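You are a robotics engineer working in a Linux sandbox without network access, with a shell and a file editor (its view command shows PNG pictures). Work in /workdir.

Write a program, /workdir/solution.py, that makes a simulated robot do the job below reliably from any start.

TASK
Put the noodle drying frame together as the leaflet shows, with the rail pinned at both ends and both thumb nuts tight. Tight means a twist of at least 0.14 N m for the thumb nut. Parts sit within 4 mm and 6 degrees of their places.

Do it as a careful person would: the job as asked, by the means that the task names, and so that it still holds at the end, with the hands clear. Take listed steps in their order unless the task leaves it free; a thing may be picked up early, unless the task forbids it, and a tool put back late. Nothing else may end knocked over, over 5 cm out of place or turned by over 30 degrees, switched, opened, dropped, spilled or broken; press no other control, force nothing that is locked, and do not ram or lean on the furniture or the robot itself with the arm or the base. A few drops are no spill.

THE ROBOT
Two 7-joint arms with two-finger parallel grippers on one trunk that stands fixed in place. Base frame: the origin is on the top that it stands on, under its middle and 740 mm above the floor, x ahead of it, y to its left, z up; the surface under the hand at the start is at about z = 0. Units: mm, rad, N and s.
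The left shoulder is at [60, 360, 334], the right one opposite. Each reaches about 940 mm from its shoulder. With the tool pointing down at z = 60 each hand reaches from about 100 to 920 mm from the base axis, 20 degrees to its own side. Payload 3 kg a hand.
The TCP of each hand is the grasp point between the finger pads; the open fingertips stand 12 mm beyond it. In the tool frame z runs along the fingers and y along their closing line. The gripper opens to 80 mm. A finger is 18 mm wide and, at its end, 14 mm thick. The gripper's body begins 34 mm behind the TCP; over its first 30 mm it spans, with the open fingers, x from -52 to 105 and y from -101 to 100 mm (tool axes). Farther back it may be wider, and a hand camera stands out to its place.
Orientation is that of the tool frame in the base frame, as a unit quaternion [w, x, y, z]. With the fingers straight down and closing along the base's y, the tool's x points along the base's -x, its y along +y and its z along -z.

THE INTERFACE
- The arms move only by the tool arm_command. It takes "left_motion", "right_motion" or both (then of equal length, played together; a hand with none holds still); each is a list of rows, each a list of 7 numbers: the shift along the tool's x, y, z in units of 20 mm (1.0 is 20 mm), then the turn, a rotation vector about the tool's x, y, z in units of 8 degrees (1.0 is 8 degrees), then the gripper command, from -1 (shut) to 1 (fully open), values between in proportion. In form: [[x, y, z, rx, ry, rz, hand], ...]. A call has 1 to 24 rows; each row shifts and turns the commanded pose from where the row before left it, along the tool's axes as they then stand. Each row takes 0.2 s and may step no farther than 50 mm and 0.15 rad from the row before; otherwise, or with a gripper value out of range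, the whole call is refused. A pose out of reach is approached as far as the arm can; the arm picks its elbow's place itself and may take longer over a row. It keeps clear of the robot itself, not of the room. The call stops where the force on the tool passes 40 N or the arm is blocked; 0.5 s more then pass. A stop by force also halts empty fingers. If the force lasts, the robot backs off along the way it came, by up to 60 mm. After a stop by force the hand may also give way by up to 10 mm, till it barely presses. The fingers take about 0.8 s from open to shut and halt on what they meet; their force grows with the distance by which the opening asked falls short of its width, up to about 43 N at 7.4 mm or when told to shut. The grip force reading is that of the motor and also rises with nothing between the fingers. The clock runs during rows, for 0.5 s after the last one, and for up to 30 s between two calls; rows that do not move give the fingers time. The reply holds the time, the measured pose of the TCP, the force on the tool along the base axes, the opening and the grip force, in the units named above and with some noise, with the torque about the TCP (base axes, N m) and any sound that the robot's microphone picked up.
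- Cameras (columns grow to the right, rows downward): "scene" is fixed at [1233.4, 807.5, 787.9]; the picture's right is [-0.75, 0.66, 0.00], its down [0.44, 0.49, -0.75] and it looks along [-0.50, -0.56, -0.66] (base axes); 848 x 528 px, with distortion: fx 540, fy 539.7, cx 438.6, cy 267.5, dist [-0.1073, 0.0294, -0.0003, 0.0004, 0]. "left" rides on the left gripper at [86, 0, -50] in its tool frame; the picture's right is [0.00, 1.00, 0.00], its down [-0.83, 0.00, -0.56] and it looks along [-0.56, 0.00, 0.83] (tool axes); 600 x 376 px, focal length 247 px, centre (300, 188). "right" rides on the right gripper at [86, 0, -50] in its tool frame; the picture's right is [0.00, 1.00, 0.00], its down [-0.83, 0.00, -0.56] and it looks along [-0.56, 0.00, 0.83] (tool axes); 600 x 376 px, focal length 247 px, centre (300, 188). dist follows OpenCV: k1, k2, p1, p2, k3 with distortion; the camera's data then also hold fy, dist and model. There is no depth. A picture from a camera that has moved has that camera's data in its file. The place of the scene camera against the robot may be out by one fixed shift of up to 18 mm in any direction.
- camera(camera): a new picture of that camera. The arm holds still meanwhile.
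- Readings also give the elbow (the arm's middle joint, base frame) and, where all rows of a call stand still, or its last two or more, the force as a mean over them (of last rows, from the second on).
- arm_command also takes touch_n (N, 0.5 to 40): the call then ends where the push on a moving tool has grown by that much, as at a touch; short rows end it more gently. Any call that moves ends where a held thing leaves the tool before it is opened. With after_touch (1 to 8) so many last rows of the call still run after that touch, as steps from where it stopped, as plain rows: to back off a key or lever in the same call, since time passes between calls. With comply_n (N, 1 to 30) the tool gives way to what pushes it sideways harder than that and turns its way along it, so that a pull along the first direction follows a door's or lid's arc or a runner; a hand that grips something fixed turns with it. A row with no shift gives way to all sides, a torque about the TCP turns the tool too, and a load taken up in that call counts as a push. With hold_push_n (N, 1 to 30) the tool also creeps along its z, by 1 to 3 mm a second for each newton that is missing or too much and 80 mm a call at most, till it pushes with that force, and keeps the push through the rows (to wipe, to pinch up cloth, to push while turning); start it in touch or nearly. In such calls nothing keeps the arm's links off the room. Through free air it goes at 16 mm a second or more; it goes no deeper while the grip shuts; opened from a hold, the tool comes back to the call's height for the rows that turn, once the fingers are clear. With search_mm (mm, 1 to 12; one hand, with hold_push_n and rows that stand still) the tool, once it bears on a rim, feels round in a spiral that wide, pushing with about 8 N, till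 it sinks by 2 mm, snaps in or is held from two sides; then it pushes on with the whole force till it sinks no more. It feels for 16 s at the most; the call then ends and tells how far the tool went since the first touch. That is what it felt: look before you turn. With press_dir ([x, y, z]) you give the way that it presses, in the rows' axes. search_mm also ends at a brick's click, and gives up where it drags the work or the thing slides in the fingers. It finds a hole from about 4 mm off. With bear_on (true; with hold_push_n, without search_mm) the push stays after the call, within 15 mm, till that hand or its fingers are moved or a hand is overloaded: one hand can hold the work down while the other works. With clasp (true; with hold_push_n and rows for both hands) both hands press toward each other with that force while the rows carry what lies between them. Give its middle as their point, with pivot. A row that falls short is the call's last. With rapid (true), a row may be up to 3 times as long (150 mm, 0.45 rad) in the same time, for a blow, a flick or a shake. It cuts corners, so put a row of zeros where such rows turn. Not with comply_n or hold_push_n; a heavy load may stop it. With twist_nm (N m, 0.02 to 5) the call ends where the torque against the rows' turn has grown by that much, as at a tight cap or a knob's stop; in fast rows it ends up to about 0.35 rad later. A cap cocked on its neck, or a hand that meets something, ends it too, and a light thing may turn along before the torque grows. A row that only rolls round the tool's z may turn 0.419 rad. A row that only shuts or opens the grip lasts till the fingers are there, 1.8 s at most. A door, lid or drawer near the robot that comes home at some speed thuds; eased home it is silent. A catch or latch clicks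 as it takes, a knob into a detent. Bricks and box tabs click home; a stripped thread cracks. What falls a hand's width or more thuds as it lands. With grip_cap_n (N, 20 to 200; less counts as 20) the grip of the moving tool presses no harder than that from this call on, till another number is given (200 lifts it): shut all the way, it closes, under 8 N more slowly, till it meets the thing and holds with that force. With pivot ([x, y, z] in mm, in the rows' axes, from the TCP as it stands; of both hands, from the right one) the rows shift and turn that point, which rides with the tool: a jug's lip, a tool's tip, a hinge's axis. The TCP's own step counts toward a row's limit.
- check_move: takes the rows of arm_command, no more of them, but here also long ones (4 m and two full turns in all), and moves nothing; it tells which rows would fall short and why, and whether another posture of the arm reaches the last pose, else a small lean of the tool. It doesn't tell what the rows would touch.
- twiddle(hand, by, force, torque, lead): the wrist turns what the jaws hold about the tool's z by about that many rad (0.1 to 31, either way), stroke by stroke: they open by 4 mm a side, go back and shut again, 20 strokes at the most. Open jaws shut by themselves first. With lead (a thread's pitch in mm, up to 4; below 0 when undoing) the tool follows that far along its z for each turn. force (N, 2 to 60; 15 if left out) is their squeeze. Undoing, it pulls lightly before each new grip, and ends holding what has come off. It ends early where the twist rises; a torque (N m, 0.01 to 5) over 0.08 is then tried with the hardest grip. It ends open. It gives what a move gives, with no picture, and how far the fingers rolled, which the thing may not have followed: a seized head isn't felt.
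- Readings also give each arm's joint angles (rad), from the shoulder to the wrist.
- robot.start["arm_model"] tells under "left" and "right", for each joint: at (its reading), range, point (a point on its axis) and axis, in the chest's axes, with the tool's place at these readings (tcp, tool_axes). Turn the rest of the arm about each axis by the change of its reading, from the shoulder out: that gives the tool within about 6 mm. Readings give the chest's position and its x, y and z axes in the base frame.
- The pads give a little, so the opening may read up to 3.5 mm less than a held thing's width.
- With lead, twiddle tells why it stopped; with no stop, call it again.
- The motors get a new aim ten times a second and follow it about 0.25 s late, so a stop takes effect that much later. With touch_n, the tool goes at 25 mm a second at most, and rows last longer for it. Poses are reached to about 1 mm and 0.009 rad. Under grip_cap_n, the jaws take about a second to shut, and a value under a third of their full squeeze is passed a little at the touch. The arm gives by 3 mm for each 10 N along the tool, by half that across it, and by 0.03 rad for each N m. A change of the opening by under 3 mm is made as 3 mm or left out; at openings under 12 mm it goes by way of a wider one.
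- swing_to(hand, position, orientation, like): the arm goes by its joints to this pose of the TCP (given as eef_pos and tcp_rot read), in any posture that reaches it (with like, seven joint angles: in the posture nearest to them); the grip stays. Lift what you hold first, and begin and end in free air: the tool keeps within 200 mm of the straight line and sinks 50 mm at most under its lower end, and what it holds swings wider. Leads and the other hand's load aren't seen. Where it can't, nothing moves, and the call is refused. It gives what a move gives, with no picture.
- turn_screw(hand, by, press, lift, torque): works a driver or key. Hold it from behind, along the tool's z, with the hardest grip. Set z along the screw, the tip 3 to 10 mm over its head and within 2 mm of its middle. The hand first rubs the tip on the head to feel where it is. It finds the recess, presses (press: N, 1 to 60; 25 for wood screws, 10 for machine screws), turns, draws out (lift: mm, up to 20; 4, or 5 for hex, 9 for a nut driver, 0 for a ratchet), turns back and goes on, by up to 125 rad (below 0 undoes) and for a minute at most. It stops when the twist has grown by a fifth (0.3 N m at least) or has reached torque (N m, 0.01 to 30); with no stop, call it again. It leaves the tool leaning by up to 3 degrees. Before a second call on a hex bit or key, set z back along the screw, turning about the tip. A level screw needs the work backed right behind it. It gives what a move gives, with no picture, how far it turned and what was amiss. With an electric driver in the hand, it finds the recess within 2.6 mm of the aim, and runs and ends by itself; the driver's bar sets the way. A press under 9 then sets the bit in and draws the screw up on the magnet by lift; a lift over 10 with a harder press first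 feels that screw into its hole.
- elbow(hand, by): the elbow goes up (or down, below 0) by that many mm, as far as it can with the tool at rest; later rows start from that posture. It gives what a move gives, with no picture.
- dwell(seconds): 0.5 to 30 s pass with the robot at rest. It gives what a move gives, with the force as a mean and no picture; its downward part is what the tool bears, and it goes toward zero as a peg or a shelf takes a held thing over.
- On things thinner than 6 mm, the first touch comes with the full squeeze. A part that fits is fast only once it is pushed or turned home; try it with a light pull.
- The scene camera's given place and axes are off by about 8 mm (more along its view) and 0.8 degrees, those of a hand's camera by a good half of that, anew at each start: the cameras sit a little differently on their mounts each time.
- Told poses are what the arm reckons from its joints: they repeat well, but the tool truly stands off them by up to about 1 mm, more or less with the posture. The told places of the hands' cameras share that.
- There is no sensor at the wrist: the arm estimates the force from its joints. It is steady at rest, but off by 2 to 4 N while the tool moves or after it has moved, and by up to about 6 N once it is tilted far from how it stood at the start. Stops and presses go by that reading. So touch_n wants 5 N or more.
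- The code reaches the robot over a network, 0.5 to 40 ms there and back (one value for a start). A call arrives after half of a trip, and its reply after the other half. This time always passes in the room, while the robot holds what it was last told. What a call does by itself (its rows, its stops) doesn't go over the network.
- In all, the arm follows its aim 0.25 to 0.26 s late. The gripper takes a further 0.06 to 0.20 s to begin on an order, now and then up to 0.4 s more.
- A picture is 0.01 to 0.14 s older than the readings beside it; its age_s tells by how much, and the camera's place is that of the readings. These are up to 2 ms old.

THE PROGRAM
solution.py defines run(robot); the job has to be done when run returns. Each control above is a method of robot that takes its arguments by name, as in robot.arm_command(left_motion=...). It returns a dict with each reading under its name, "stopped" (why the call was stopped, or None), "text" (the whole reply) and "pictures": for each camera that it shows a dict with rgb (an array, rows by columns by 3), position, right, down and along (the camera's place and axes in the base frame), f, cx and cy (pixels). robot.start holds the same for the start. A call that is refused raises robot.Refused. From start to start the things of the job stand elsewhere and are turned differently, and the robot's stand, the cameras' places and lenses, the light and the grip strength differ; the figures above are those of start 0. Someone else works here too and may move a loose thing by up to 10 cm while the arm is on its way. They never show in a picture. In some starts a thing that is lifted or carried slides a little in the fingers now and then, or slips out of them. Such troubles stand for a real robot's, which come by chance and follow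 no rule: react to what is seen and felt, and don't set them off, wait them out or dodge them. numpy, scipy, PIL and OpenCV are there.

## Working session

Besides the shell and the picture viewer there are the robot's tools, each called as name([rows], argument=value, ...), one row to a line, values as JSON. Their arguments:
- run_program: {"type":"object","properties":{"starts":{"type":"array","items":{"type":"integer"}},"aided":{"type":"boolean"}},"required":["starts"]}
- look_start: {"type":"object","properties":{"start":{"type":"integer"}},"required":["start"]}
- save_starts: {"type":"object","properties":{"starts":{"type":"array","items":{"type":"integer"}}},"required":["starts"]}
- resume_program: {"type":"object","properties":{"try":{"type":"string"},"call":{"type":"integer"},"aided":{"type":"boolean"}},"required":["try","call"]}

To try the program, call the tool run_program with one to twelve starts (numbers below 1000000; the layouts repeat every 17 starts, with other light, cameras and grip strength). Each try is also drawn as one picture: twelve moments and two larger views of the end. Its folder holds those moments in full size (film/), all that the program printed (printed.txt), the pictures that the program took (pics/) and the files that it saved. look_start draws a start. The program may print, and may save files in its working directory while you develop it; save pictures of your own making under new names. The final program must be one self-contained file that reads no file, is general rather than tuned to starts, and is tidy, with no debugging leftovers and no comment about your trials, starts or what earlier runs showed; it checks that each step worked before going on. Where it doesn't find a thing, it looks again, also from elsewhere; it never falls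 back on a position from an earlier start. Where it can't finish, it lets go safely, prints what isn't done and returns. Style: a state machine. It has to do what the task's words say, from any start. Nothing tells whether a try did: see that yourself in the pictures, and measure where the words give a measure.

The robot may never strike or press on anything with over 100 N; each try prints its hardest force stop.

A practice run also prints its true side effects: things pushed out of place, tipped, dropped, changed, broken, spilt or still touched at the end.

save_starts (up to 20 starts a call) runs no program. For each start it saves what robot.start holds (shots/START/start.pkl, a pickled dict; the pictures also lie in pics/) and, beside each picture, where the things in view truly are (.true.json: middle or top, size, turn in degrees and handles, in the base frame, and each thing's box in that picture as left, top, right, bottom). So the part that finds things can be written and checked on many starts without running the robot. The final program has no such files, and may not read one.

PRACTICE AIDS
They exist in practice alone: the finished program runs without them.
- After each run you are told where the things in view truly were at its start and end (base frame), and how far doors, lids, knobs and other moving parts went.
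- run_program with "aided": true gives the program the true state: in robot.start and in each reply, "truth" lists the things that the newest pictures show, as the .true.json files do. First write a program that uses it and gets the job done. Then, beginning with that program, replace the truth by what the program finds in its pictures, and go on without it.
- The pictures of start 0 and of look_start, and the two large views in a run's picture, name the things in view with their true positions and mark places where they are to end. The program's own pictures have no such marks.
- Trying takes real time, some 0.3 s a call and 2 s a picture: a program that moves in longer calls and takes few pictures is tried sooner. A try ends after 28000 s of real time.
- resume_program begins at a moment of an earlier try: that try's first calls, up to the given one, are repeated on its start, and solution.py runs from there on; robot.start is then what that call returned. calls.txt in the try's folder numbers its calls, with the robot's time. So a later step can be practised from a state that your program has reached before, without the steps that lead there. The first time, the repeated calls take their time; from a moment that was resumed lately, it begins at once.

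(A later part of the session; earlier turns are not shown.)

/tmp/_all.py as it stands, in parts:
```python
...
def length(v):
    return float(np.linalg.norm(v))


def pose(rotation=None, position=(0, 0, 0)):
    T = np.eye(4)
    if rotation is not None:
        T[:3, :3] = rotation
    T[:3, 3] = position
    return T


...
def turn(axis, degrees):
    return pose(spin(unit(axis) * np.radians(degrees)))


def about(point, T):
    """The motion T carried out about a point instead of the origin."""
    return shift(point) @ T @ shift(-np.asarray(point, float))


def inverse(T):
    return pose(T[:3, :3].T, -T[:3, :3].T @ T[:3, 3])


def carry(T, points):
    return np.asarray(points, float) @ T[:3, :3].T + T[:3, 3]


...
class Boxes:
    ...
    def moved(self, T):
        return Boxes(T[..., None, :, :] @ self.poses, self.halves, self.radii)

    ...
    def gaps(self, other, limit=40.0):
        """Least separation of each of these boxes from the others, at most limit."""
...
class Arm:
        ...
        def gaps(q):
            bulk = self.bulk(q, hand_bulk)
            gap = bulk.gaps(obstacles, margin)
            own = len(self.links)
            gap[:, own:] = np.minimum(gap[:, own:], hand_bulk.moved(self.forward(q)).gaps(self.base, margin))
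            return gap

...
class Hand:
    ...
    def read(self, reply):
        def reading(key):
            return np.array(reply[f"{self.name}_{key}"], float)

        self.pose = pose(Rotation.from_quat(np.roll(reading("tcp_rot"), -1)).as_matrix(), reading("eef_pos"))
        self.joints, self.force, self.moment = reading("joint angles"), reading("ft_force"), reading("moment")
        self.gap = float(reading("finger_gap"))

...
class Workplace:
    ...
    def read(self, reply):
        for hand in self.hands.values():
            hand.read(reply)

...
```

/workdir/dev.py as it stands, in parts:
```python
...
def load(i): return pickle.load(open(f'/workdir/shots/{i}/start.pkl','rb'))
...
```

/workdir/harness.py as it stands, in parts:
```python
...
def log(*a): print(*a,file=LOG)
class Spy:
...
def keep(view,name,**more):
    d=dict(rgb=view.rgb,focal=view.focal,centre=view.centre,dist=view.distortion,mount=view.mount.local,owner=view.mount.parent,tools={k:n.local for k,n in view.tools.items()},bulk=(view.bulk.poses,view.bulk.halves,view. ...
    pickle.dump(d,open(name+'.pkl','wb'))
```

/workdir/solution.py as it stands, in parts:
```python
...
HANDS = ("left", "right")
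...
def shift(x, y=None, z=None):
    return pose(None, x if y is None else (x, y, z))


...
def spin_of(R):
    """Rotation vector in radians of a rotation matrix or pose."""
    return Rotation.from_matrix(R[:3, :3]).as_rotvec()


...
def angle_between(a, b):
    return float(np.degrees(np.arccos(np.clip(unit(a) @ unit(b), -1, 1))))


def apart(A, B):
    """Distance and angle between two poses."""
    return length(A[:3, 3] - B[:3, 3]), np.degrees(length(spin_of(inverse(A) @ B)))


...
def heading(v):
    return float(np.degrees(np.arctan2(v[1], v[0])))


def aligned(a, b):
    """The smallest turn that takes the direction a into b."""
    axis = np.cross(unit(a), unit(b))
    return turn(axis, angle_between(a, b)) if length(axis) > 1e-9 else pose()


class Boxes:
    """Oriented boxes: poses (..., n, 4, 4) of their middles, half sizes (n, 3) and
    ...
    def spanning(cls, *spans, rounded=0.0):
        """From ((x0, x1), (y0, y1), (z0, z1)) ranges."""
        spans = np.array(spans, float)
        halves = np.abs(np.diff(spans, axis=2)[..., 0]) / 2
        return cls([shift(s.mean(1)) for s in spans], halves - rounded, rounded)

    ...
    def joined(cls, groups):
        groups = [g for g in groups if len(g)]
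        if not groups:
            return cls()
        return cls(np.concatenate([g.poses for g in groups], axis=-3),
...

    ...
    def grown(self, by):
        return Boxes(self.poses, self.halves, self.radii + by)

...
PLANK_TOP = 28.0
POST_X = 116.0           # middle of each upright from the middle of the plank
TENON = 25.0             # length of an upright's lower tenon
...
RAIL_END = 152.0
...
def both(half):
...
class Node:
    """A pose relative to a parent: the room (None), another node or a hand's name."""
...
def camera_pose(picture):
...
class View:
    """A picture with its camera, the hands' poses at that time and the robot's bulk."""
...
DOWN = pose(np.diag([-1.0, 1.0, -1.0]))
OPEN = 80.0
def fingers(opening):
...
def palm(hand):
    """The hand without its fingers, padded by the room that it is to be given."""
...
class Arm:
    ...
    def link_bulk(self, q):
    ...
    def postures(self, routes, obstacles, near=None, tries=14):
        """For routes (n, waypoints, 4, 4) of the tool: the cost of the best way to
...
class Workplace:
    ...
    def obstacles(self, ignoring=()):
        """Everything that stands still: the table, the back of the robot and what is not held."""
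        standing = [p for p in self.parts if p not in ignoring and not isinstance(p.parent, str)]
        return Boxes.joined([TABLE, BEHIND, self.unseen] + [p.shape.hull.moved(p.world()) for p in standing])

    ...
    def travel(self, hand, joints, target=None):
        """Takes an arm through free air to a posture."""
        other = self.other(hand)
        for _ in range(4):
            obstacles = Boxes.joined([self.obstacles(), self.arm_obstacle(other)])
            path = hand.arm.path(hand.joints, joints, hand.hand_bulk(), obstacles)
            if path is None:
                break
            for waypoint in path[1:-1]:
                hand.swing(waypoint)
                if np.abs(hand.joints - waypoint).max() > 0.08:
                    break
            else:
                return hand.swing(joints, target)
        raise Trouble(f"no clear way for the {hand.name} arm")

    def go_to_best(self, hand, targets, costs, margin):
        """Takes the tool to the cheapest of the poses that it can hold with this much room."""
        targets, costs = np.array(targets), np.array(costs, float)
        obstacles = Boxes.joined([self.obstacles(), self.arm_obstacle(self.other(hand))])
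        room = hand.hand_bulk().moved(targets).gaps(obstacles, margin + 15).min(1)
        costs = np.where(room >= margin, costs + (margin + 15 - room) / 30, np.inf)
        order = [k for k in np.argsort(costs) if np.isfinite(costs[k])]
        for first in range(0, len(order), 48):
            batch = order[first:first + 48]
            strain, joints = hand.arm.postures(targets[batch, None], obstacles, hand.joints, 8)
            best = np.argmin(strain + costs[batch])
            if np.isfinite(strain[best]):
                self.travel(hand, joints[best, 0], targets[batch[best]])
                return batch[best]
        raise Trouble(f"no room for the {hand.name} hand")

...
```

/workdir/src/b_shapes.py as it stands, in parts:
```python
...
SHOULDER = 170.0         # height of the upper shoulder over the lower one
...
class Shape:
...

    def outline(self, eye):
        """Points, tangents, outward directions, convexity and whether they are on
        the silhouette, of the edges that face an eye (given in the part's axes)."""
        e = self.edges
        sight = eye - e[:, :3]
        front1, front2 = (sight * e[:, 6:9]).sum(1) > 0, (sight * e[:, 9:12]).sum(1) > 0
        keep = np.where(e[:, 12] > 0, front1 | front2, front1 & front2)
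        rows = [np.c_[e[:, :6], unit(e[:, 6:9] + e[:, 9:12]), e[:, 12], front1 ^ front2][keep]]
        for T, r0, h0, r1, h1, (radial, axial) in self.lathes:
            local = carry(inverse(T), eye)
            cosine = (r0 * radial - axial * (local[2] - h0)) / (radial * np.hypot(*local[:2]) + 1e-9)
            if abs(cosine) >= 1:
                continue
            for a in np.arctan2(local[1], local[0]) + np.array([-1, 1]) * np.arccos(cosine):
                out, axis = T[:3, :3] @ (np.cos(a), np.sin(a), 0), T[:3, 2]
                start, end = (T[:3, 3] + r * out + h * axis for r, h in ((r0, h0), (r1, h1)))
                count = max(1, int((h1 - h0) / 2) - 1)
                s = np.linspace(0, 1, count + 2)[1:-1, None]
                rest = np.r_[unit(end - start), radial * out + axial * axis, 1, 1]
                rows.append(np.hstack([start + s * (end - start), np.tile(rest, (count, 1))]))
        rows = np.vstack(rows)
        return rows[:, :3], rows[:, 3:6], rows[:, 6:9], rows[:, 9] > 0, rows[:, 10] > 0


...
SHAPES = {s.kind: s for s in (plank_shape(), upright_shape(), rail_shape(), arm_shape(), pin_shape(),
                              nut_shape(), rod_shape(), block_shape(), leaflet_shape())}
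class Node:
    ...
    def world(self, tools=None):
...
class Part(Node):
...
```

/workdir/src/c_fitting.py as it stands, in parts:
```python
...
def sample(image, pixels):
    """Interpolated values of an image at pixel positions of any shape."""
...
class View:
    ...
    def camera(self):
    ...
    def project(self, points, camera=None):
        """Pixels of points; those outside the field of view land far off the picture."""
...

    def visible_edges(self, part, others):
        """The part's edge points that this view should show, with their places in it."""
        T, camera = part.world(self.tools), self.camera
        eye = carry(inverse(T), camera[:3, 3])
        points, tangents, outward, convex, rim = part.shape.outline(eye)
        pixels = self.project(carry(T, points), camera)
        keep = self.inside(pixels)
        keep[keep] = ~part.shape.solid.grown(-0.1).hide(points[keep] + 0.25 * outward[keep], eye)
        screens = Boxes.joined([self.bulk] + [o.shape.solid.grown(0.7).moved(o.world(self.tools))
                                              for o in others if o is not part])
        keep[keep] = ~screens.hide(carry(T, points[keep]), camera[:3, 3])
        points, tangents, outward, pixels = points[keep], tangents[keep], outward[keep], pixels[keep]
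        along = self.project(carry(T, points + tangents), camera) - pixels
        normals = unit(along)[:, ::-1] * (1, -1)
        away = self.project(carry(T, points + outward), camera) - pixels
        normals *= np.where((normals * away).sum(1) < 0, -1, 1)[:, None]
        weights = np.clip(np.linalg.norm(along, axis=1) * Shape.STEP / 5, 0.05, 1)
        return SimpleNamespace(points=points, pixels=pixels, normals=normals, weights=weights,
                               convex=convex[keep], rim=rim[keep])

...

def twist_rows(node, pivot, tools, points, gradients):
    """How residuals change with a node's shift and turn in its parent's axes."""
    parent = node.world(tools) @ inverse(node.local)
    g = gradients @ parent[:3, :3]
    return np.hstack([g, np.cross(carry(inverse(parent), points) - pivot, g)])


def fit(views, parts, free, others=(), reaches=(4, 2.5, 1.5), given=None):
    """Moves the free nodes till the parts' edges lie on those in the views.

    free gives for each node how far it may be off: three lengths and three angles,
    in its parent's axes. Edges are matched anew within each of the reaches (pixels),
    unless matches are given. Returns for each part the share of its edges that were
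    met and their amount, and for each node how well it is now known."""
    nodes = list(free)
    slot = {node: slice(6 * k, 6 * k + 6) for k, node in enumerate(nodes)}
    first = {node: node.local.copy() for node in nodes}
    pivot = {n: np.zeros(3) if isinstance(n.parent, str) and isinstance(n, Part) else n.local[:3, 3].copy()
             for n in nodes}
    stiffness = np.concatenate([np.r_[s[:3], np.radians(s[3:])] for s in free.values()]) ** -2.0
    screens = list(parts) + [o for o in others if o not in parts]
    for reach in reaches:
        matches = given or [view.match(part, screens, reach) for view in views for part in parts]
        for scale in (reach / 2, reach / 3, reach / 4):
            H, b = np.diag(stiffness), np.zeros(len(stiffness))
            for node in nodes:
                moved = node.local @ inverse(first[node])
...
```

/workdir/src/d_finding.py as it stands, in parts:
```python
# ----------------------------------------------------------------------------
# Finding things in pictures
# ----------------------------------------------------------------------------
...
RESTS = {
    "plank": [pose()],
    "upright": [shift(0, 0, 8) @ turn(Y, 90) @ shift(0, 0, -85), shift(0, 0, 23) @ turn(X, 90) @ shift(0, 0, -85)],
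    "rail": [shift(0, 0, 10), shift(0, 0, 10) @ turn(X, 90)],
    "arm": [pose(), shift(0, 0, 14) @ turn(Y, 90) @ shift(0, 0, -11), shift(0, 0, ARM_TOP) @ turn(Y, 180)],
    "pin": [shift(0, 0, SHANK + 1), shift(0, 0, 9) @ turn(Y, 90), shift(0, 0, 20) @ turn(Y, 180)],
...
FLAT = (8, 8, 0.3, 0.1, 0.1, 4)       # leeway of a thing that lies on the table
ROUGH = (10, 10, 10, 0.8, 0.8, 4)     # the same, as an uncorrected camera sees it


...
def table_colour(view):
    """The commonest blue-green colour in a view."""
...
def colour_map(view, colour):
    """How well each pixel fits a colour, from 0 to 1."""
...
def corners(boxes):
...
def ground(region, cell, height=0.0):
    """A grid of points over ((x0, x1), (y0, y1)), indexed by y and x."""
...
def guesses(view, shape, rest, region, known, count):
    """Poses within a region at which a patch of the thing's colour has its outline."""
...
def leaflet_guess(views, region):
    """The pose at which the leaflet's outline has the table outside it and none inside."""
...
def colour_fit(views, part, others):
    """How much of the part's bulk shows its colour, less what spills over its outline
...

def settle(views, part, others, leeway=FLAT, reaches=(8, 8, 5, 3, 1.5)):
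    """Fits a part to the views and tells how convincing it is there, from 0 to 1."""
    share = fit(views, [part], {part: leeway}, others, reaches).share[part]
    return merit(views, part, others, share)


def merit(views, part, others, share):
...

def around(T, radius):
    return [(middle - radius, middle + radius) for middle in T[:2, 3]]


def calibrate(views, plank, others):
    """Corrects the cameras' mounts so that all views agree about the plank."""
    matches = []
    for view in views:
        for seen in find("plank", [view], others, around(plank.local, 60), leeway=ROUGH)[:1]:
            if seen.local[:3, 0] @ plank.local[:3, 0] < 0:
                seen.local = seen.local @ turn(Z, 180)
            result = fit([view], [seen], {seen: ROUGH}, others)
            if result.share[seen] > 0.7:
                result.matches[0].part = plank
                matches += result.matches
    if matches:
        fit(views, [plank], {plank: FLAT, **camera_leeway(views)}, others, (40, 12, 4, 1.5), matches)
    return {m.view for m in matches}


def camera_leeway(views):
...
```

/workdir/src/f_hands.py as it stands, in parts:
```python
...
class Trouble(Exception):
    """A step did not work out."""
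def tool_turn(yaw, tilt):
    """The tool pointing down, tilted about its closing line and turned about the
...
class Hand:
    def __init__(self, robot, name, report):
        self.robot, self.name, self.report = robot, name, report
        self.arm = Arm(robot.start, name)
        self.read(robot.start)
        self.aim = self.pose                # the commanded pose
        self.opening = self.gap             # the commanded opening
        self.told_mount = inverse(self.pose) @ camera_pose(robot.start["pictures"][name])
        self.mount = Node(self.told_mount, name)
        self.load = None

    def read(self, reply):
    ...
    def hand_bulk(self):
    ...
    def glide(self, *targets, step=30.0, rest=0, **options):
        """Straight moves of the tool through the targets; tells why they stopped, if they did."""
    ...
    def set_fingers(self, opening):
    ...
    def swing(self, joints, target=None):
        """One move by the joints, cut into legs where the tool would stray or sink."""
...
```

View /workdir/v/a.png

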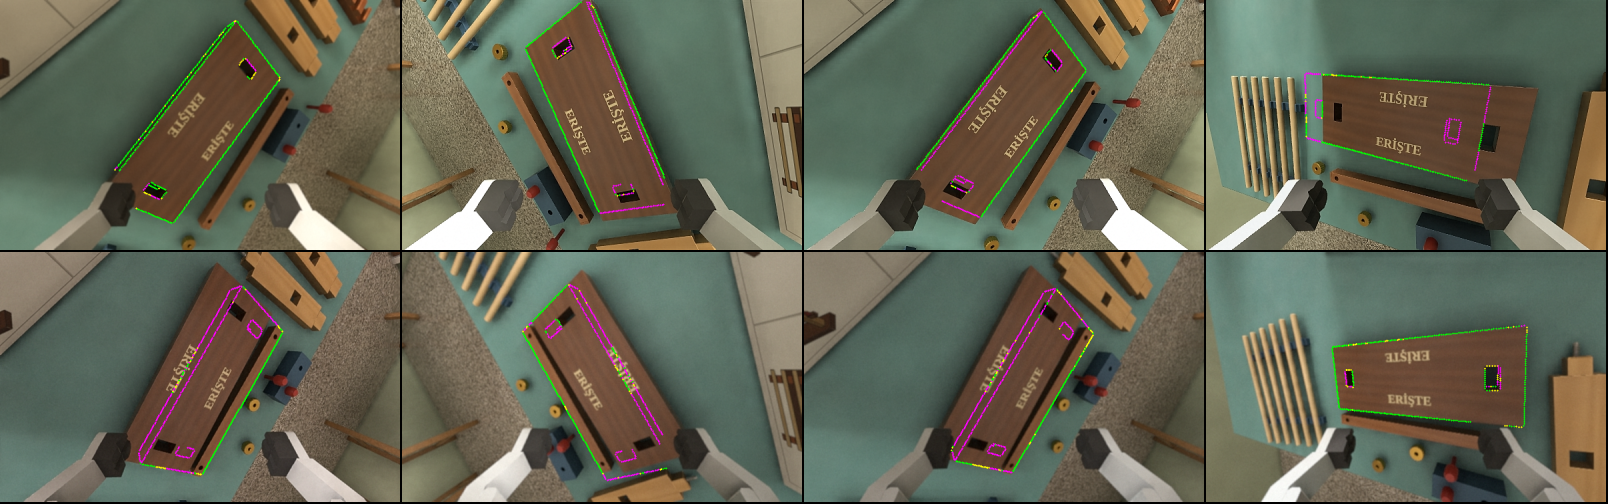

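```bash
cd /workdir && python3 - <<'E'
p='/workdir/src/c_fitting.py'; s=open(p).read()
s=s.replace('''    def visible_edges(self, part, others):''','''    def edge_field(self, blur):
        """The picture's edges as vectors at twice their angle, spread over blur pixels."""
        level = max(0, round(2 * np.log2(blur)))
        if level not in self.cache:
            gx, gy = (cv2.Sobel(self.smooth, cv2.CV_32F, *order, scale=1 / 8) for order in ((1, 0), (0, 1)))
            field = np.dstack([(gx * gx - gy * gy).sum(2), (2 * gx * gy).sum(2)])
            field /= (np.linalg.norm(field, axis=2) + (self.smooth.mean(2) + 20) / 2.5)[..., None]
            self.cache[level] = cv2.GaussianBlur(field, (0, 0), 2 ** (level / 2)) * 2 ** (level / 2)
        return self.cache[level]

    def visible_edges(self, part, others):''')
s=s.replace('''def twist_rows(''','''def pivot_of(node):
    """The point that a node turns about when it is corrected, in its parent's axes."""
    if not isinstance(node, Part):
        return node.local[:3, 3].copy()
    return np.zeros(3) if isinstance(node.parent, str) else carry(node.local, node.shape.middle())


def search(views, part, others, spans):
    """Tries the part all over the spans (three lengths, three angles, either way)
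    and leaves it where its edges lie best on those of the views."""
    radius = np.linalg.norm(part.shape.edges[:, :3] - carry(inverse(part.local), pivot_of(part)), axis=1).max()
    scale = np.r_[1, 1, 1, np.full(3, np.radians(radius))]
    spans = np.array(spans) * scale
    step = 2.0
    while np.prod(2 * np.floor(spans / step + 0.3) + 1) > 2500:
        step *= 1.2
    while True:
        grid = np.array(list(itertools.product(*[np.arange(-n, n + 1) for n in np.floor(spans / step + 0.3)])))
        grid = grid * step / scale
        turns, pivot = Rotation.from_rotvec(grid[:, 3:], degrees=True).as_matrix(), pivot_of(part)
        score = -1e-6 * (grid ** 2).sum(1)
        for view in views:
            e = view.visible_edges(part, others)
            pick = np.flatnonzero(e.convex)
            every = len(pick) // 130 + 1
            pick = pick[::every]
            if len(pick) < 4:
                continue
            T = part.world(view.tools)
            points = (carry(part.local, e.points[pick]) - pivot) @ turns.transpose(0, 2, 1) + pivot + grid[:, None, :3]
            pixels = view.project(points, part.local @ inverse(T) @ view.camera)
            distance = length(carry(T, e.points.mean(0)) - view.camera[:3, 3])
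            field = sample(view.edge_field(0.55 * step * view.focal[0] / distance), pixels)
            nx, ny = e.normals[pick].T
            score += (field * np.c_[nx * nx - ny * ny, 2 * nx * ny]).sum(2) @ e.weights[pick] * every
        best = score.argmax()
        part.local = about(pivot, pose(turns[best], grid[best, :3])) @ part.local
        if step <= 2.0:
            return
        spans, step = np.minimum(spans, 1.2 * step), max(step / 2.4, 2.0)


def twist_rows(''')
s=s.replace('''    pivot = {n: np.zeros(3) if isinstance(n.parent, str) and isinstance(n, Part) else n.local[:3, 3].copy()
             for n in nodes}''','''    pivot = {node: pivot_of(node) for node in nodes}''')
open(p,'w').write(s)
p='/workdir/src/b_shapes.py'; s=open(p).read()
s=s.replace('''    def outline(self, eye):''','''    def middle(self):
        return (self.edges[:, :3].min(0) + self.edges[:, :3].max(0)) / 2

    def outline(self, eye):''')
open(p,'w').write(s)
p='/workdir/src/d_finding.py'; s=open(p).read()
a=s.index('def settle('); b=s.index('def around(')
s=s[:a]+'''def merit(views, part, others, leeway):
    """Fits a part to the views and tells how convincing it is there, from 0 to 1."""
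    share = fit(views, [part], {part: leeway}, others).share[part]
    return float(np.sqrt(share * colour_fit(views, part, others)[0]))


def find(kind, views, known, region, count=1, rests=None, leeway=FLAT):
    """Up to count things of a kind that lie within a region, the most convincing first."""
    shape, trials = SHAPES[kind], []
    blur = 45 if kind == "plank" else 8 if kind in ("pin", "nut") else 16
    spans = (blur, blur, leeway[2], 0, 0, 15 if kind == "pin" else 0 if kind == "nut" else 5)
    for rest in rests or RESTS[kind]:
        seeds = [(score, T, view) for view in views
                 for score, T in guesses(view, shape, rest, region, known, count + 2)]
        tried = []
        for _, T, view in sorted(seeds, key=lambda seed: -seed[0]):
            if len(tried) > 2 * count + 2 or any(length(T[:3, 3] - t[:3, 3]) < 7 for t in tried):
                continue
            tried.append(T)
            for flip in (0, 180) if kind == "upright" else (0,):
                part = Part(kind, about(carry(T, (0, 0, SHOULDER / 2)), turn(Z, flip)) @ T)
                search([view], part, known, spans)
                trials.append((merit(views, part, known, leeway), part))
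    found = []
    for score, part in sorted(trials, key=lambda trial: -trial[0]):
        part.score = score
        bulk = part.shape.hull.moved(part.local)
        if score > 0.5 and all(bulk.gaps(o.shape.hull.moved(o.local)).min() > -4 for o in found):
            found.append(part)
    return found[:count + 2]


'''+s[b:]
a=s.index("        for seen in find(\"plank\""); b=s.index("    if matches:")
s=s[:a]+'''        seen = Part("plank", plank.local)
        search([view], seen, others, (30, 30, 16, 0, 0, 2))
        result = fit([view], [seen], {seen: ROUGH}, others, (5, 4, 2.5, 1.5))
        if result.share[seen] > 0.7:
            result.matches[0].part = plank
            matches += result.matches
'''+s[b:]
open(p,'w').write(s)
E
python3 t10.py 0 2 4 5 15 9 | cut -c1-250
```

```text
8 of 9
0 plank 0.97 1.0 [array([ 1.2, -1.3, -6.9]), array([-1.3,  4.3, -6.4]), array([-9.9, -0.5, -9.8])]
  leaf [420.55 149.71   0.58] -3.9 (3.3657062412646015, np.float64(0.17129205490120283)) 0.84 0.7
   block 0.87/0 (0.7s)
   upright 0.95/2 0.93/1 (2.0s)
   rail 0.98/1 *0.52/531 (1.5s)
   arm 0.91/3 0.87/1 (1.0s)
   rod 0.90/2 0.90/2 0.89/2 0.89/2 0.88/2 0.51/334 (2.2s)
   pin 0.85/0 0.76/8 (1.5s)
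   nut 0.86/1 0.84/0 (0.5s)
  final [array([ 1.3, -0.9, -6.9]), array([-0.7,  3.8, -6.9]), array([-7.2,  8.2, -2.1])] [array([0.3, 0.3, 0.3]), array([0.5, 0.6, 0.5]), array([1.9, 1.3, 1.5])] [1.   0.97 0.97 0.96 0.99 0.96 0.96 0.86 0.9  0.88 0.92 0.93 0.76 0.87 0.55 0.73 0.64]
8 of 9
2 plank 0.97 0.98 [array([ 2.3,  4.1, 13. ]), array([ 4.6, -0.5, -1.5]), array([-0.8,  1.1, 15. ])]
  leaf [454.55 182.81   0.22] -16.1 (1.4817543283948613, np.float64(0.7320707765069985)) 0.78 0.5
   block 0.76/0 (0.8s)
   upright 0.96/0 0.96/1 (1.9s)
   rail 0.96/1 *0.51/381 (1.3s)
   arm 0.96/2 0.86/4 (1.1s)
   rod 0.92/2 0.92/2 0.92/2 0.92/2 0.91/1 0.90/2 (1.8s)
   pin 0.87/1 0.84/2 (1.2s)
   nut 0.83/1 0.79/1 (0.5s)
  final [array([ 2.5,  4.4, 13.2]), array([ 2.5, -0.8, -1.4]), array([ 6.6,  8. , 19. ])] [array([0.3, 0.3, 0.3]), array([0.6, 0.6, 0.5]), array([1.5, 1.4, 1.3])] [0.99 0.94 0.98 0.97 0.99 0.98 0.99 0.94 0.92 0.93 0.91 0.94 0.94 0.84 0.84 0.62 0.58]
7 of 8
4 plank 0.96 0.98 [array([ 1.9,  0.6, -0.3]), array([-2.7, -1.9, -5.9]), array([-16.1,  -4.4, -10.7])]
  leaf [268.67   0.09   2.22] 0.7 (4.049829297280958, np.float64(0.47334262286287143)) 0.91 0.7
   block 0.83/0 (0.6s)
   upright 0.96/2 0.94/1 (1.9s)
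   rail 0.98/0 *0.56/621 (1.5s)
   arm 0.93/1 0.87/2 (1.2s)
   rod 0.92/2 0.92/1 0.91/1 0.91/2 0.89/2 0.52/343 (1.9s)
   pin 0.82/1 0.82/1 (1.4s)
   nut 0.84/2 0.81/1 (0.6s)
  final [array([ 2. ,  1.1, -0.2]), array([-2.5, -1.8, -5.4]), array([-8.8, -0.4, -4.9])] [array([0.4, 0.4, 0.4]), array([0.5, 0.5, 0.4]), array([1.3, 1. , 1.1])] [0.98 0.97 0.98 0.97 0.99 0.96 0.99 0.84 0.91 0.92 0.76 0.82 0.77 0.81 0.86 0.56 0.61]
9 of 10
5 plank 0.95 0.97 [array([-0.6,  0.8, -2.2]), array([ 1.6,  2.3, -6.5]), array([ 3.8, -1.9,  7.7])]
  leaf [427.21  31.12   1.56] -12.4 (2.6222534858043436, np.float64(0.7865008046361032)) 0.92 0.6
   block 0.86/0 (0.7s)
   upright 0.97/1 0.96/1 (2.1s)
   rail 0.96/1 *0.53/591 (1.5s)
   arm 0.95/2 0.95/1 (0.9s)
   rod 0.95/1 0.92/8 0.92/1 0.91/1 0.88/1 0.86/0 (2.3s)
   pin 0.80/1 0.78/1 (1.5s)
   nut 0.89/2 0.85/2 (0.4s)
  final [array([-0.3,  1.4, -2. ]), array([ 2.2,  2.9, -6.6]), array([ 6.8,  6.3, 12.7])] [array([0.3, 0.3, 0.3]), array([0.4, 0.4, 0.4]), array([2.2, 1.4, 2. ])] [0.97 0.92 0.91 0.97 0.98 0.99 0.93 0.91 0.95 0.79 0.81 0.89 0.93 0.8  0.84 0.63 0.61]
10 of 11
15 plank 0.96 0.99 [array([0.8, 1.2, 7.1]), array([-0.7,  0.9, -9.5]), array([  1.5,   6.1, -11.1])]
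  leaf [415.09  82.62   0.1 ] 10.7 (6.108650038158146, np.float64(0.7071981053422183)) 0.59 0.6
   block 0.84/0 (0.7s)
   upright 0.95/1 0.94/1 (1.9s)
   rail 0.98/1 (1.5s)
   arm 0.96/1 0.95/1 (0.9s)
   rod 0.99/1 0.98/1 0.97/1 0.96/1 0.96/1 0.95/0 (1.7s)
   pin 0.84/2 0.83/1 (1.2s)
   nut 0.90/1 0.88/1 (0.4s)
  final [array([0.6, 0.8, 7. ]), array([-0.9,  0.6, -9.7]), array([  1.8,  12. , -10.1])] [array([0.3, 0.3, 0.3]), array([0.3, 0.3, 0.3]), array([3.3, 2.3, 2.3])] [0.99 0.98 0.97 0.93 0.99 0.96 0.95 0.91 0.89 0.97 0.93 0.94 0.87 0.84 0.87 0.62 0.63]
8 of 9
9 plank 0.93 0.95 [array([-5.5,  1.3, -5.7]), array([ 3.6,  0.1, -0.3]), array([ -0.7,  -2.1, -11.5])]
  leaf [474.25 180.6    0.35] -13.1 (8.775666099093986, np.float64(0.27028498032548637)) 0.59 0.6
   block 0.83/0 (0.7s)
   upright 0.95/2 0.95/2 (1.8s)
   rail 0.97/1 *0.54/426 (1.2s)
   arm 0.95/2 0.89/3 (0.8s)
   rod 0.99/1 0.98/1 0.98/0 0.96/1 0.91/1 0.91/1 (1.9s)
   pin 0.87/1 0.83/0 (1.3s)
   nut 0.87/1 0.85/1 (0.5s)
  final [array([-6.6, -0.5, -5.4]), array([ 3.5,  0.3, -0.5]), array([ 3.6, 10.3, -4.9])] [array([0.4, 0.4, 0.3]), array([0.6, 0.6, 0.5]), array([2.4, 1.4, 1.7])] [0.95 0.94 0.91 0.95 0.94 0.97 0.96 0.96 0.88 0.88 0.84 0.81 0.8  0.83 0.86 0.63 0.7 ]
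```

```bash
cd /workdir && python3 - <<'E'
p='/workdir/src/d_finding.py'; s=open(p).read()
a=s.index('def find('); b=s.index('def around(')
s=s[:a]+'''def find(kind, views, known, region, count=1, rests=None, leeway=FLAT):
    """Up to count things of a kind that lie within a region, the most convincing first."""
    shape, trials = SHAPES[kind], []
    doubt = {"plank": 45, "pin": 8, "nut": 8, "rod": 10}.get(kind, 16)
    spans = (doubt, doubt, leeway[2], 0, 0, {"pin": 15, "nut": 0, "rod": 2.5}.get(kind, 5))
    for rest in rests or RESTS[kind]:
        seeds = [(score, T, view) for view in views
                 for score, T in guesses(view, shape, rest, region, known, count + 2)]
        tried = []
        for _, T, view in sorted(seeds, key=lambda seed: -seed[0]):
            if len(tried) > 2 * count + 2 or any(length(T[:3, 3] - t[:3, 3]) < 7 for t in tried):
                continue
            tried.append(T)
            for flip in (0, 180) if kind == "upright" else (0,):
                part = Part(kind, about(carry(T, (0, 0, SHOULDER / 2)), turn(Z, flip)) @ T)
                search([view], part, known, spans)
                trials.append((merit(views, part, known, leeway), part))
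    found = []
    for part.score, part in []:
        pass
    for score, part in sorted(trials, key=lambda trial: -trial[0]):
        part.score, bulk = score, part.shape.hull.moved(part.local)
        if score > CONVINCING and all(bulk.gaps(o.shape.hull.moved(o.local)).min() > -4 for o in found):
            found.append(part)
    if 0 < len(found) < count:
        found += find(kind, views, known + found, region, count - len(found), rests, leeway)
    return found[:count]


'''.replace('''    for part.score, part in []:
        pass
''','')+s[b:]
s=s.replace("ROUGH = (10","CONVINCING = 0.63\nROUGH = (10")
s=s.replace("CONVINCING = 0.63\nROUGH = (10, 10, 10, 0.8, 0.8, 4)     # the same, as an uncorrected camera sees it","ROUGH = (10, 10, 10, 0.8, 0.8, 4)     # the same, as an uncorrected camera sees it\nCONVINCING = 0.63                     # least merit of a thing that counts as seen")
open(p,'w').write(s)
E
cat > src/g_cell.py <<'E'
# ----------------------------------------------------------------------------
# The workplace: what stands where, looking at it and moving among it
# ----------------------------------------------------------------------------

KIT = {"block": 1, "upright": 2, "rail": 1, "arm": 2, "rod": 6, "pin": 2, "nut": 2}
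REACH = ((150, 980), (-800, 900))    # the part of the table that is searched
TABLE = Boxes.spanning(((-900, 1600), both(1600), (-200, 0)))
BEHIND = Boxes.spanning(((-900, 120), both(190), (0, 1100)), ((-900, -60), both(1600), (0, 220)))


def slab(height):
    """Stands for all things on the table up to a height, till they are found."""
    return Boxes.spanning(((170, 1600), both(1600), (0, height)))


def slanted(azimuth, slant):
    """A direction that is slanted from straight down toward an azimuth."""
    return carry(tool_turn(azimuth, slant), Z)


class Workplace:
    def __init__(self, robot):
        self.robot = robot
        self.hands = {name: Hand(robot, name, self.read) for name in HANDS}
        self.scene_mount = Node(camera_pose(robot.start["pictures"]["scene"]))
        self.table_colours = {}
        self.parts, self.plank = [], None
        self.unseen = slab(270)
        self.bare_table = np.zeros(ground(REACH, 4).shape[:2], bool)

    def read(self, reply):
        for hand in self.hands.values():
            hand.read(reply)

    def other(self, hand):
        return next(h for h in self.hands.values() if h is not hand)

    def tools(self):
        return {name: Node(hand.pose) for name, hand in self.hands.items()}

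    def loose(self, kind=None):
        return [p for p in self.parts if p.parent is None and p.kind in KIT and kind in (None, p.kind)]

    def missing(self, kind):
        return KIT[kind] - sum(p.kind == kind for p in self.parts)

    # -- moving about

    def obstacles(self, ignoring=()):
        """Everything that stands still: the table, the back of the robot and what is not held."""
        standing = [p for p in self.parts if p not in ignoring and not isinstance(p.parent, str)]
        return Boxes.joined([TABLE, BEHIND, self.unseen] + [p.shape.hull.moved(p.world()) for p in standing])

    def obstacles_for(self, hand):
        other = self.other(hand)
        return Boxes.joined([self.obstacles(), other.bulk().grown(8), other.arm.base])

    def travel(self, hand, joints, target):
        """Takes an arm through free air to a posture."""
        hand.parked = False
        for _ in range(4):
            path = hand.arm.path(hand.joints, joints, hand.hand_bulk(), self.obstacles_for(hand))
            if path is None:
                break
            for waypoint in path[1:-1]:
                hand.swing(waypoint)
                if np.abs(hand.joints - waypoint).max() > 0.1:
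                    break
            else:
                return hand.swing(joints, target)
        raise Trouble(f"no clear way for the {hand.name} arm")

    def go_to_best(self, hand, targets, costs, margin=20):
        """Takes the tool to the cheapest of the poses that it can hold with this much room."""
        targets, obstacles = np.array(targets), self.obstacles_for(hand)
        room = hand.hand_bulk().moved(targets).gaps(obstacles, margin + 15).min(1)
        costs = np.where(room >= margin, np.array(costs) + (margin + 15 - room) / 30, np.inf)
        order = [k for k in np.argsort(costs) if np.isfinite(costs[k])]
        for first in range(0, len(order), 48):
            batch = order[first:first + 48]
            strain, joints = hand.arm.postures(targets[batch, None], obstacles, hand.joints, 8)
            best = np.argmin(strain + costs[batch])
            if np.isfinite(strain[best]):
                return self.travel(hand, joints[best, 0], targets[batch[best]])
        raise Trouble(f"no room for the {hand.name} hand")

    def park(self, hand):
        if not hand.parked:
            targets = [shift(330, hand.side * 720, 380) @ tool_turn(yaw, 0) for yaw in range(0, 360, 45)]
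            self.go_to_best(hand, targets, np.zeros(len(targets)))
            hand.parked = True

    # -- looking

    def picture(self, camera):
        picture = self.robot.camera(camera=camera)["pictures"][camera]
        mount, bulk = self.scene_mount, []
        for name, hand in self.hands.items():
            if name == camera:
                hand.pose, mount = camera_pose(picture) @ inverse(hand.told_mount), hand.mount
            else:
                bulk += [hand.arm.link_bulk(hand.joints).grown(-6), hand.arm.palm.moved(hand.pose), hand.arm.base]
            bulk.append(fingers(hand.gap).grown(1.5).moved(hand.pose))
        view = View(picture, mount, self.tools(), Boxes.joined(bulk))
        colour = table_colour(view)
        if colour is not None:
            self.table_colours[camera] = colour
        view.table_colour = self.table_colours.get(camera, next(iter(self.table_colours.values()), np.zeros(3)))
        return view

    def view_of(self, hand, point, directions, distance, cost=lambda tool: 0.0):
        """A picture of a point from a hand's camera, along one of the directions."""
        targets = [shift(point) @ aligned(-Z, direction) @ turn(Z, roll) @ DOWN @ shift(0, 0, -distance)
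                   @ inverse(hand.mount.local) for direction in directions for roll in range(0, 360, 30)]
        self.go_to_best(hand, targets, [cost(tool) for tool in targets])
        return self.picture(hand.name)

    def view_from_above(self, hand, point, distance):
        directions = [-Z] + [slanted(azimuth, slant) for slant in (20, 40) for azimuth in range(0, 360, 45)]
        return self.view_of(hand, point, directions, distance,
                            lambda tool: angle_between((tool @ hand.mount.local)[:3, 2], -Z) / 10)

    def survey(self):
        """Looks the table over, corrects the cameras and finds the things."""
        for hand in self.hands.values():
            hand.glide(shift(0, 0, max(0, 380 - hand.pose[2, 3])) @ hand.pose, step=45)
        views = []
        for hand in self.hands.values():
            self.park(self.other(hand))
            views += [self.view_from_above(hand, (600, hand.side * y, 0), 430) for y in (170, 500)]
        leaflet = Part("leaflet", leaflet_guess(views, ((100, 800), both(600))))
        planks = [p for view in views for p in find("plank", [view], [leaflet], REACH, leeway=ROUGH)]
        if not planks:
            raise Trouble("the plank is not in view")
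        seen = max(planks, key=lambda p: p.score).local
        plank = Part("plank", shift(*seen[:2, 3], 0) @ turn(Z, heading(seen[:3, 0]) % 180))
        self.parts, self.unseen = [leaflet], slab(60)
        close = []
        for hand in reversed(self.hands.values()):
            self.park(self.other(hand))
            for _ in range(3):
                turns = [v.tools[hand.name].local for v in views + close if v.mount is hand.mount]
                close.append(self.view_of(hand, plank.local[:3, 3], [slanted(a, 28) for a in range(0, 360, 45)], 270,
                                          lambda tool: sum(max(0, 80 - apart(tool, t)[1]) for t in turns) / 15))
            if hand.side < 0:
                self.park(hand)
                views.append(self.picture("scene"))
        agreeing = calibrate(views + close, plank, [leaflet])
        if any(sum(v.mount is hand.mount for v in agreeing) < 2 for hand in self.hands.values()):
            raise Trouble("the cameras do not agree about the plank")
        fit(views + close, [leaflet], {leaflet: FLAT}, [plank], (10, 6, 3, 1.5))
        self.parts, self.plank = [leaflet, plank], plank
        for kind in KIT:
            self.parts += find(kind, views, self.parts, REACH, KIT[kind], RESTS[kind][:2 if kind == "pin" else 1])
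        things = self.parts[1:]
        fit(views + close, things, {**dict.fromkeys(things, FLAT), **camera_leeway(views + close)}, self.parts)
        for view in views:
            self.bare_table |= sample(colour_map(view, "table"), view.project(ground(REACH, 4))) > 0.5
        self.unseen = Boxes()

    def check_loose(self, views, near=None):
        """Follows up the loose things that the views show; tells which ones are gone."""
        gone = []
        for part in self.loose():
            if near is not None and length(part.local[:2, 3] - near[:2]) > 330:
                continue
            if colour_fit(views, part, self.parts)[1] > 0.45:
                before = part.local
                if merit(views, part, self.parts, (2, 2, 0.3, 0.1, 0.1, 1.5)) < 0.5:
                    gone.append(part)
                if part in gone or not any(v.mount.parent for v in views):
                    part.local = before
        self.parts = [p for p in self.parts if p not in gone]
        return gone

    def find_missing(self, views, region=REACH):
        for kind in KIT:
            if self.missing(kind):
                self.parts += find(kind, views, self.parts, region, self.missing(kind))
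        return not any(self.missing(kind) for kind in KIT)
E
python3 - <<'E'
p='/workdir/src/f_hands.py'; s=open(p).read()
s=s.replace("        self.load = None\n","        self.side = 1 if name == \"left\" else -1\n        self.load, self.parked = None, False\n")
open(p,'w').write(s)
E
cat > src/h_picking.py <<'E'
# ----------------------------------------------------------------------------
# Choosing a grip and picking a part up
# ----------------------------------------------------------------------------

def handling(**values):
    return SimpleNamespace(**values)


ANY_WAY_ROUND = [turn(Z, a) for a in range(0, 360, 15)]
END_FOR_END = [pose(), turn(Z, 180)]

# centre and axis: where and along what the part is gripped; stations: how far ahead of
# that; bite: how far the fingertips reach below it; slack: opening over its width
HANDLING = {
    "upright": handling(centre=(0, 0, 55), axis=Z, stations=(0,), tilts=(20, 15, 10, 0), bite=6,
                        slack=(14, 8), symmetry=END_FOR_END),
    "rail": handling(centre=(0, 0, 0), axis=X, stations=(-RAIL_END + 12,), tilts=(25, 20, 15), bite=8,
                     slack=(14, 8), symmetry=END_FOR_END + [turn(X, 180), turn(Y, 180)]),
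    "arm": handling(centre=(0, 0, 11), axis=Y, stations=(0,), tilts=(0, -12, 12, -24, 24), bite=8,
                    slack=(14, 8), symmetry=END_FOR_END),
    "pin": handling(centre=(0, 0, 10), axis=Z, stations=(-7,), tilts=(-60, -67), bite=8,
                    slack=(14, 8), symmetry=ANY_WAY_ROUND),
    "nut": handling(centre=(0, 0, 8), axis=Z, stations=(0,), tilts=(0,), bite=5.5,
                    slack=(14, 8), symmetry=ANY_WAY_ROUND),
    "rod": handling(centre=(0, 0, 0), axis=X, stations=(0, -30, -60), tilts=(0, 15, -15, -30), bite=5,
                    slack=(12,), symmetry=END_FOR_END),
}
HOVER = 45.0


def fingertip_depth(tilt):
    """How far the lowest corner of the fingers stands under the TCP."""
    return 12 * np.cos(np.radians(tilt)) + 9 * abs(np.sin(np.radians(tilt)))


def width_of(part, grip):
    """The part's width between the fingers of a tool whose pose is given in the part's axes."""
    if part.kind in ("pin", "nut", "rod"):
        return {"pin": 18.0, "nut": 24.8, "rod": 12.0}[part.kind]
    return float(np.ptp(carry(inverse(grip), corners(part.shape.hull).reshape(-1, 3))[:, 1]))


def grip_groups(part, stations, tilts):
    """Groups of equivalent tool poses on a resting part, each with its cost."""
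    h, T = HANDLING[part.kind], part.world()
    centre, axis = carry(T, h.centre), T[:3, :3] @ h.axis
    standing = abs(axis[2]) > 0.7
    yaws = [range(0, 360, 15)] if standing else [[heading(axis)], [heading(-axis)]]
    for (j, station), (k, tilt), group in itertools.product(enumerate(stations), enumerate(tilts), yaws):
        height = max(centre[2] - h.bite, 2.5) + fingertip_depth(tilt)
        yield 0.4 * j + 0.3 * k, [shift(*centre[:2], height) @ turn(Z, yaw) @ shift(station, 0, 0)
                                  @ tool_turn(0, tilt) for yaw in group]


def best_route(hand, routes, opening, obstacles, near=None):
    """Of the routes of the tool, the one that the arm follows best: cost, index, first posture."""
    routes = np.array(routes)
    bulk = hand.arm.hand_bulk(opening).moved(routes)
    gaps = bulk.gaps(obstacles, 8)
    costs = np.where(gaps.min((1, 2)) > 0.8, (8 - gaps[..., :len(hand.arm.palm)].min((1, 2))) / 8, np.inf)
    usable = np.flatnonzero(np.isfinite(costs))
    if not len(usable):
        return np.inf, None, None
    strain, joints = hand.arm.postures(routes[usable], obstacles, near)
    best = np.argmin(strain + costs[usable])
    return strain[best] + costs[usable[best]], usable[best], joints[best, 0]


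def tool_routes(part, grip, paths):
    """The tool's routes that take a part so gripped along one of the paths, any way round."""
    return [[T @ S @ grip for T in path] for path in paths for S in HANDLING[part.kind].symmetry]


def pick_options(place, part, stations, tilts):
    """Yields the ways in which a hand can take a resting part."""
    obstacles = place.obstacles(ignoring=[part])
    own = part.shape.hull.moved(part.world())
    for hand, (cost, tools) in itertools.product(place.hands.values(), list(grip_groups(part, stations, tilts))):
        width = width_of(part, inverse(part.world()) @ tools[0])
        if hand.arm.palm.moved(tools[0]).gaps(own).min() < 0.5:
            continue
        routes = [[shift(0, 0, rise) @ tool for rise in (HOVER + 10, 25, 12, 0)] for tool in tools]
        for k, slack in enumerate(HANDLING[part.kind].slack):
            strain, best, joints = best_route(hand, routes, width + slack, obstacles, hand.joints)
            if np.isfinite(strain):
                yield SimpleNamespace(cost=cost + strain + k, hand=hand, part=part, width=width, opening=width + slack,
                                      grip=inverse(part.world()) @ tools[best], joints=joints)
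                break


def plan_pick(place, part, paths, stations=None, tilts=None):
    """The best way to take a part from which the hand can go on along one of the paths."""
    h, best = HANDLING[part.kind], None
    obstacles = place.obstacles(ignoring=[part])
    for option in sorted(pick_options(place, part, stations or h.stations, tilts or h.tilts), key=lambda o: o.cost):
        if best is None or option.cost < best.cost:
            option.cost += best_route(option.hand, tool_routes(part, option.grip, paths), option.width + 5, obstacles)[0]
            if np.isfinite(option.cost) and (best is None or option.cost < best.cost):
                best = option
    return best


IN_HAND = (2, 0.4, 2, 0.4, 3, 0.4)     # leeway of a held part, in the tool's axes


def between_pads(part, local):
    """A held part's pose once the pads have squared and centred it."""
    h = HANDLING[part.kind]
    if part.kind in ("pin", "nut", "rod"):
        axis = local[:3, :3] @ h.axis
        square = aligned(axis, axis * (1, 0, 1))
    else:
        across = local[:3, np.abs(local[1, :3]).argmax()]
        square = aligned(across, Y * np.sign(across[1]))
    local = square @ local
    return shift(0, -carry(local, h.centre)[1], 0) @ local


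def pick_up(place, plan):
    """Takes a part as planned, after a close look at it, and lifts it."""
    hand, part = plan.hand, plan.part
    place.park(place.other(hand))
    hand.set_fingers(OPEN)
    place.travel(hand, plan.joints, shift(0, 0, HOVER + 10) @ part.world() @ plan.grip)
    view = place.picture(hand.name)
    if place.check_loose([view], part.local[:3, 3]):
        raise Trouble("something has been moved")
    tool = part.world() @ plan.grip
    hand.opening = plan.opening
    hand.glide(shift(0, 0, HOVER) @ tool, rest=3)
    if hand.glide(shift(0, 0, 18) @ tool, tool, step=9, rest=1):
        raise Trouble(f"the hand met something over the {part.kind}")
    hand.set_fingers(0)
    if abs(hand.gap - plan.width + 1.5) > 3.5:
        hand.set_fingers(plan.opening)
        hand.glide(shift(0, 0, HOVER) @ hand.aim)
        raise Trouble(f"the fingers missed the {part.kind}")
    part.local, part.parent = between_pads(part, inverse(hand.pose) @ part.local), hand.name
    hand.load = part
    hand.glide(shift(0, 0, 10) @ hand.aim, shift(0, 0, HOVER + 10) @ hand.aim, step=15)
E
cat >> harness.py <<'E'
import base64,zlib
_N=[0]
_oldpic=Workplace.picture
def _pic(self,camera):
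    v=_oldpic(self,camera); _N[0]+=1; v.name=f'v{_N[0]:03d}{camera[0]}'; log('   =',v.name); VIEWS.append((v,self)); return v
VIEWS=[]
Workplace.picture=_pic
def dump_state(w):
    idx={id(p):k for k,p in enumerate(w.parts)}
    return dict(parts=[(p.kind,p.local.copy(),idx.get(id(p.parent),p.parent if isinstance(p.parent,str) else None),{k:v for k,v in vars(p).items() if k not in('kind','local','parent','shape')}) for p in w.parts],
        hands={n:dict(mount=h.mount.local,told=h.told_mount,aim=h.aim,opening=h.opening,parked=h.parked,load=idx.get(id(h.load))) for n,h in w.hands.items()},scene=w.scene_mount.local,colours=w.table_colours,bare=np.packbits(w.bare_table))
def flush():
    for v,w in VIEWS: keep(v,v.name,state=dump_state(w))
    VIEWS.clear()
_oldcall=Hand.call
def _call(self,control,**a):
    flush(); return _oldcall(self,control,**a)
Hand.call=_call
def checkpoint(w,name,**more):
    r=w.robot; st={k:v for k,v in r.start.items() if k not in('pictures','truth','text')}
    st['pictures']={c:{k:v for k,v in p.items() if k!='rgb'} for c,p in r.start['pictures'].items()}
    pickle.dump(dict(state=dump_state(w),start=st,call=r.n,last={k:v for k,v in r.last.items() if k not in('pictures','truth','text')},**more),open(f'ck_{name}.pkl','wb')); log('CHECKPOINT',name,'call',r.n,'cpu',round(_time.process_time(),1))
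def load_state(w,s):
    w.parts=[Part(k,T) for k,T,_,_ in s['parts']]
    for p,(_,_,par,ex) in zip(w.parts,s['parts']): p.parent=w.parts[par] if isinstance(par,int) else par; vars(p).update(ex)
    w.plank=next((p for p in w.parts if p.kind=='plank'),None)
    for n,d in s['hands'].items():
        h=w.hands[n]; h.mount.local,h.told_mount,h.aim,h.opening,h.parked=d['mount'],d['told'],d['aim'],d['opening'],d['parked']; h.load=None if d['load'] is None else w.parts[d['load']]
    w.scene_mount.local=s['scene']; w.table_colours=s['colours']; w.bare_table=np.unpackbits(s['bare'])[:w.bare_table.size].reshape(w.bare_table.shape)>0; w.unseen=Boxes()
def resumed(robot):
    ck=pickle.loads(zlib.decompress(base64.b64decode(CK))); robot.start=ck['start']; robot.n=ck['call']; robot.last=ck['last']
    w=Workplace(robot); w.read(ck['last']); load_state(w,ck['state']); _N[0]=ck['call']; return w,ck
def six(T): return np.r_[T[:3,3],np.degrees(spin_of(T))].round(2)
E
cat > build.py <<'E'
"""build.py                       -> final solution.py
   build.py exp.py [ck_x.pkl]     -> solution.py = sources + dev harness + experiment files (+ embedded checkpoint)"""
import glob,sys,base64,zlib,pickle
src='\n\n'.join(open(f).read().rstrip('\n')+'\n' for f in sorted(glob.glob('/workdir/src/*.py')))
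if len(sys.argv)>1:
    src+='\n\nCK=None\n'+open('/workdir/harness.py').read()
    for f in sys.argv[1:]:
        if f.endswith('.pkl'):
            src+='\nCK=%r\n'%base64.b64encode(zlib.compress(open(f,'rb').read())); print('resume at call',pickle.load(open(f,'rb'))['call'])
        else: src+='\n\n'+open(f).read()
compile(src,'solution.py','exec')
open('/workdir/solution.py','w').write(src); print(len(src.splitlines()),'lines')
E
cat > x2.py <<'E'
def run(robot):
    robot=Spy(robot); w=Workplace(robot)
    try:
        w.survey(); checkpoint(w,'survey'); log([(p.kind,round(getattr(p,'score',0),2)) for p in w.parts])
        seat=w.plank.world()@shift(-POST_X,0,PLANK_TOP)
        paths=[[shift(0,0,z)@seat for z in (TENON+20,TENON,0)]]
        plans=[p for p in (plan_pick(w,u,paths) for u in w.loose('upright')) if p]
        for p in plans: log(p.hand.name,p.cost,six(p.grip),p.joints)
        plan=min(plans,key=lambda p:p.cost); pick_up(w,plan); hand,part=plan.hand,plan.part
        v=w.picture(hand.name); b=part.local; r=fit([v],[part],{part:IN_HAND},w.parts); log('in hand',six(part.local@inverse(b)),r.share[part],r.spread[part])
        routes=tool_routes(part,inverse(part.local),paths)
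        c,k,q=best_route(hand,routes,plan.width+5,w.obstacles(),hand.joints); log(c,k,q)
        w.travel(hand,q,routes[k][0])
        v=w.picture(hand.name); b=part.local; r=fit([v],[part,w.plank],{part:IN_HAND,w.plank:FLAT},w.parts); log('in hand',six(part.local@inverse(b)),r.share.values(),r.spread.values())
        o=w.other(hand); v2=w.view_of(o,seat[:3,3],[slanted(a,55) for a in range(0,360,30)],170); v3=w.picture('scene')
        checkpoint(w,'hover')
    finally: flush()
E
python3 build.py x2.py
```

```text
1605 lines
```

run_program(starts=[2], aided=true)

```text
start 2: the program crashed; ended at 71 s after 38 calls; force stops 0; side effects: nr upright1 is still touched; picture: runs/008_start2/film.png
truly, at the start (base frame, mm): frame plank middle [645.0, 156.0, 14.0], turned 82.0 degrees; frame upright middle [691.0, 377.0, 8.0], turned 0.0 degrees; notched arm middle [739.0, 521.0, 11.0], turned -87.0 degrees; locking pin middle [817.0, 202.0, 26.0], turned 90.0 degrees; frame upright middle [690.0, 448.0, 8.0], turned 3.0 degrees; notched arm middle [617.0, 631.0, 11.0], turned 87.0 degrees; locking pin middle [850.0, 311.0, 24.0], turned 171.0 degrees; frame rail middle [762.0, 149.0, 10.0], turned 87.0 degrees; drying rod middle [691.0, -308.0, 16.0], turned 175.0 degrees; drying rod middle [694.0, -268.0, 16.0], turned 175.0 degrees; drying rod middle [699.0, -224.0, 16.0], turned 175.0 degrees; drying rod middle [703.0, -183.0, 16.0], turned 175.0 degrees; drying rod middle [707.0, -141.0, 16.0], turned 175.0 degrees; drying rod middle [711.0, -99.0, 16.0], turned 175.0 degrees; thumb nut middle [747.0, -43.0, 8.0], turned -110.0 degrees; thumb nut middle [833.0, 67.0, 8.0], turned -143.0 degrees
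truly, at the end (base frame, mm): frame plank middle [645.0, 156.0, 14.0], turned 82.0 degrees; frame upright middle [629.0, 40.0, 162.0], turned -98.0 degrees; notched arm middle [739.0, 521.0, 11.0], turned -87.0 degrees; locking pin middle [817.0, 202.0, 26.0], turned 90.0 degrees; frame upright middle [690.0, 448.0, 8.0], turned 3.0 degrees; notched arm middle [617.0, 631.0, 11.0], turned 87.0 degrees; locking pin middle [850.0, 311.0, 24.0], turned 171.0 degrees; frame rail middle [762.0, 149.0, 10.0], turned 87.0 degrees; drying rod middle [691.0, -308.0, 16.0], turned 175.0 degrees; drying rod middle [694.0, -268.0, 16.0], turned 175.0 degrees; drying rod middle [699.0, -224.0, 16.0], turned 175.0 degrees; drying rod middle [703.0, -183.0, 16.0], turned 175.0 degrees; drying rod middle [707.0, -141.0, 16.0], turned 175.0 degrees; drying rod middle [711.0, -99.0, 16.0], turned 175.0 degrees; thumb nut middle [747.0, -43.0, 8.0], turned -110.0 degrees; thumb nut middle [833.0, 67.0, 8.0], turned -143.0 degrees
Traceback (most recent call last):
  File "solution.py", line 1603, in run
    o=w.other(hand); v2=w.view_of(o,seat[:3,3],[slanted(a,55) for a in range(0,360,30)],170); v3=w.picture('scene')
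                        ~~~~~~~~~^^^^^^^^^^^^^^^^^^^^^^^^^^^^^^^^^^^^^^^^^^^^^^^^^^^^^^^^^^^
  File "solution.py", line 1312, in view_of
    self.go_to_best(hand, targets, [cost(tool) for tool in targets])
    ~~~~~~~~~~~~~~~^^^^^^^^^^^^^^^^^^^^^^^^^^^^^^^^^^^^^^^^^^^^^^^^^
  File "solution.py", line 1282, in go_to_best
    raise Trouble(f"no room for the {hand.name} hand")
<run_path>.Trouble: no room for the right hand
```

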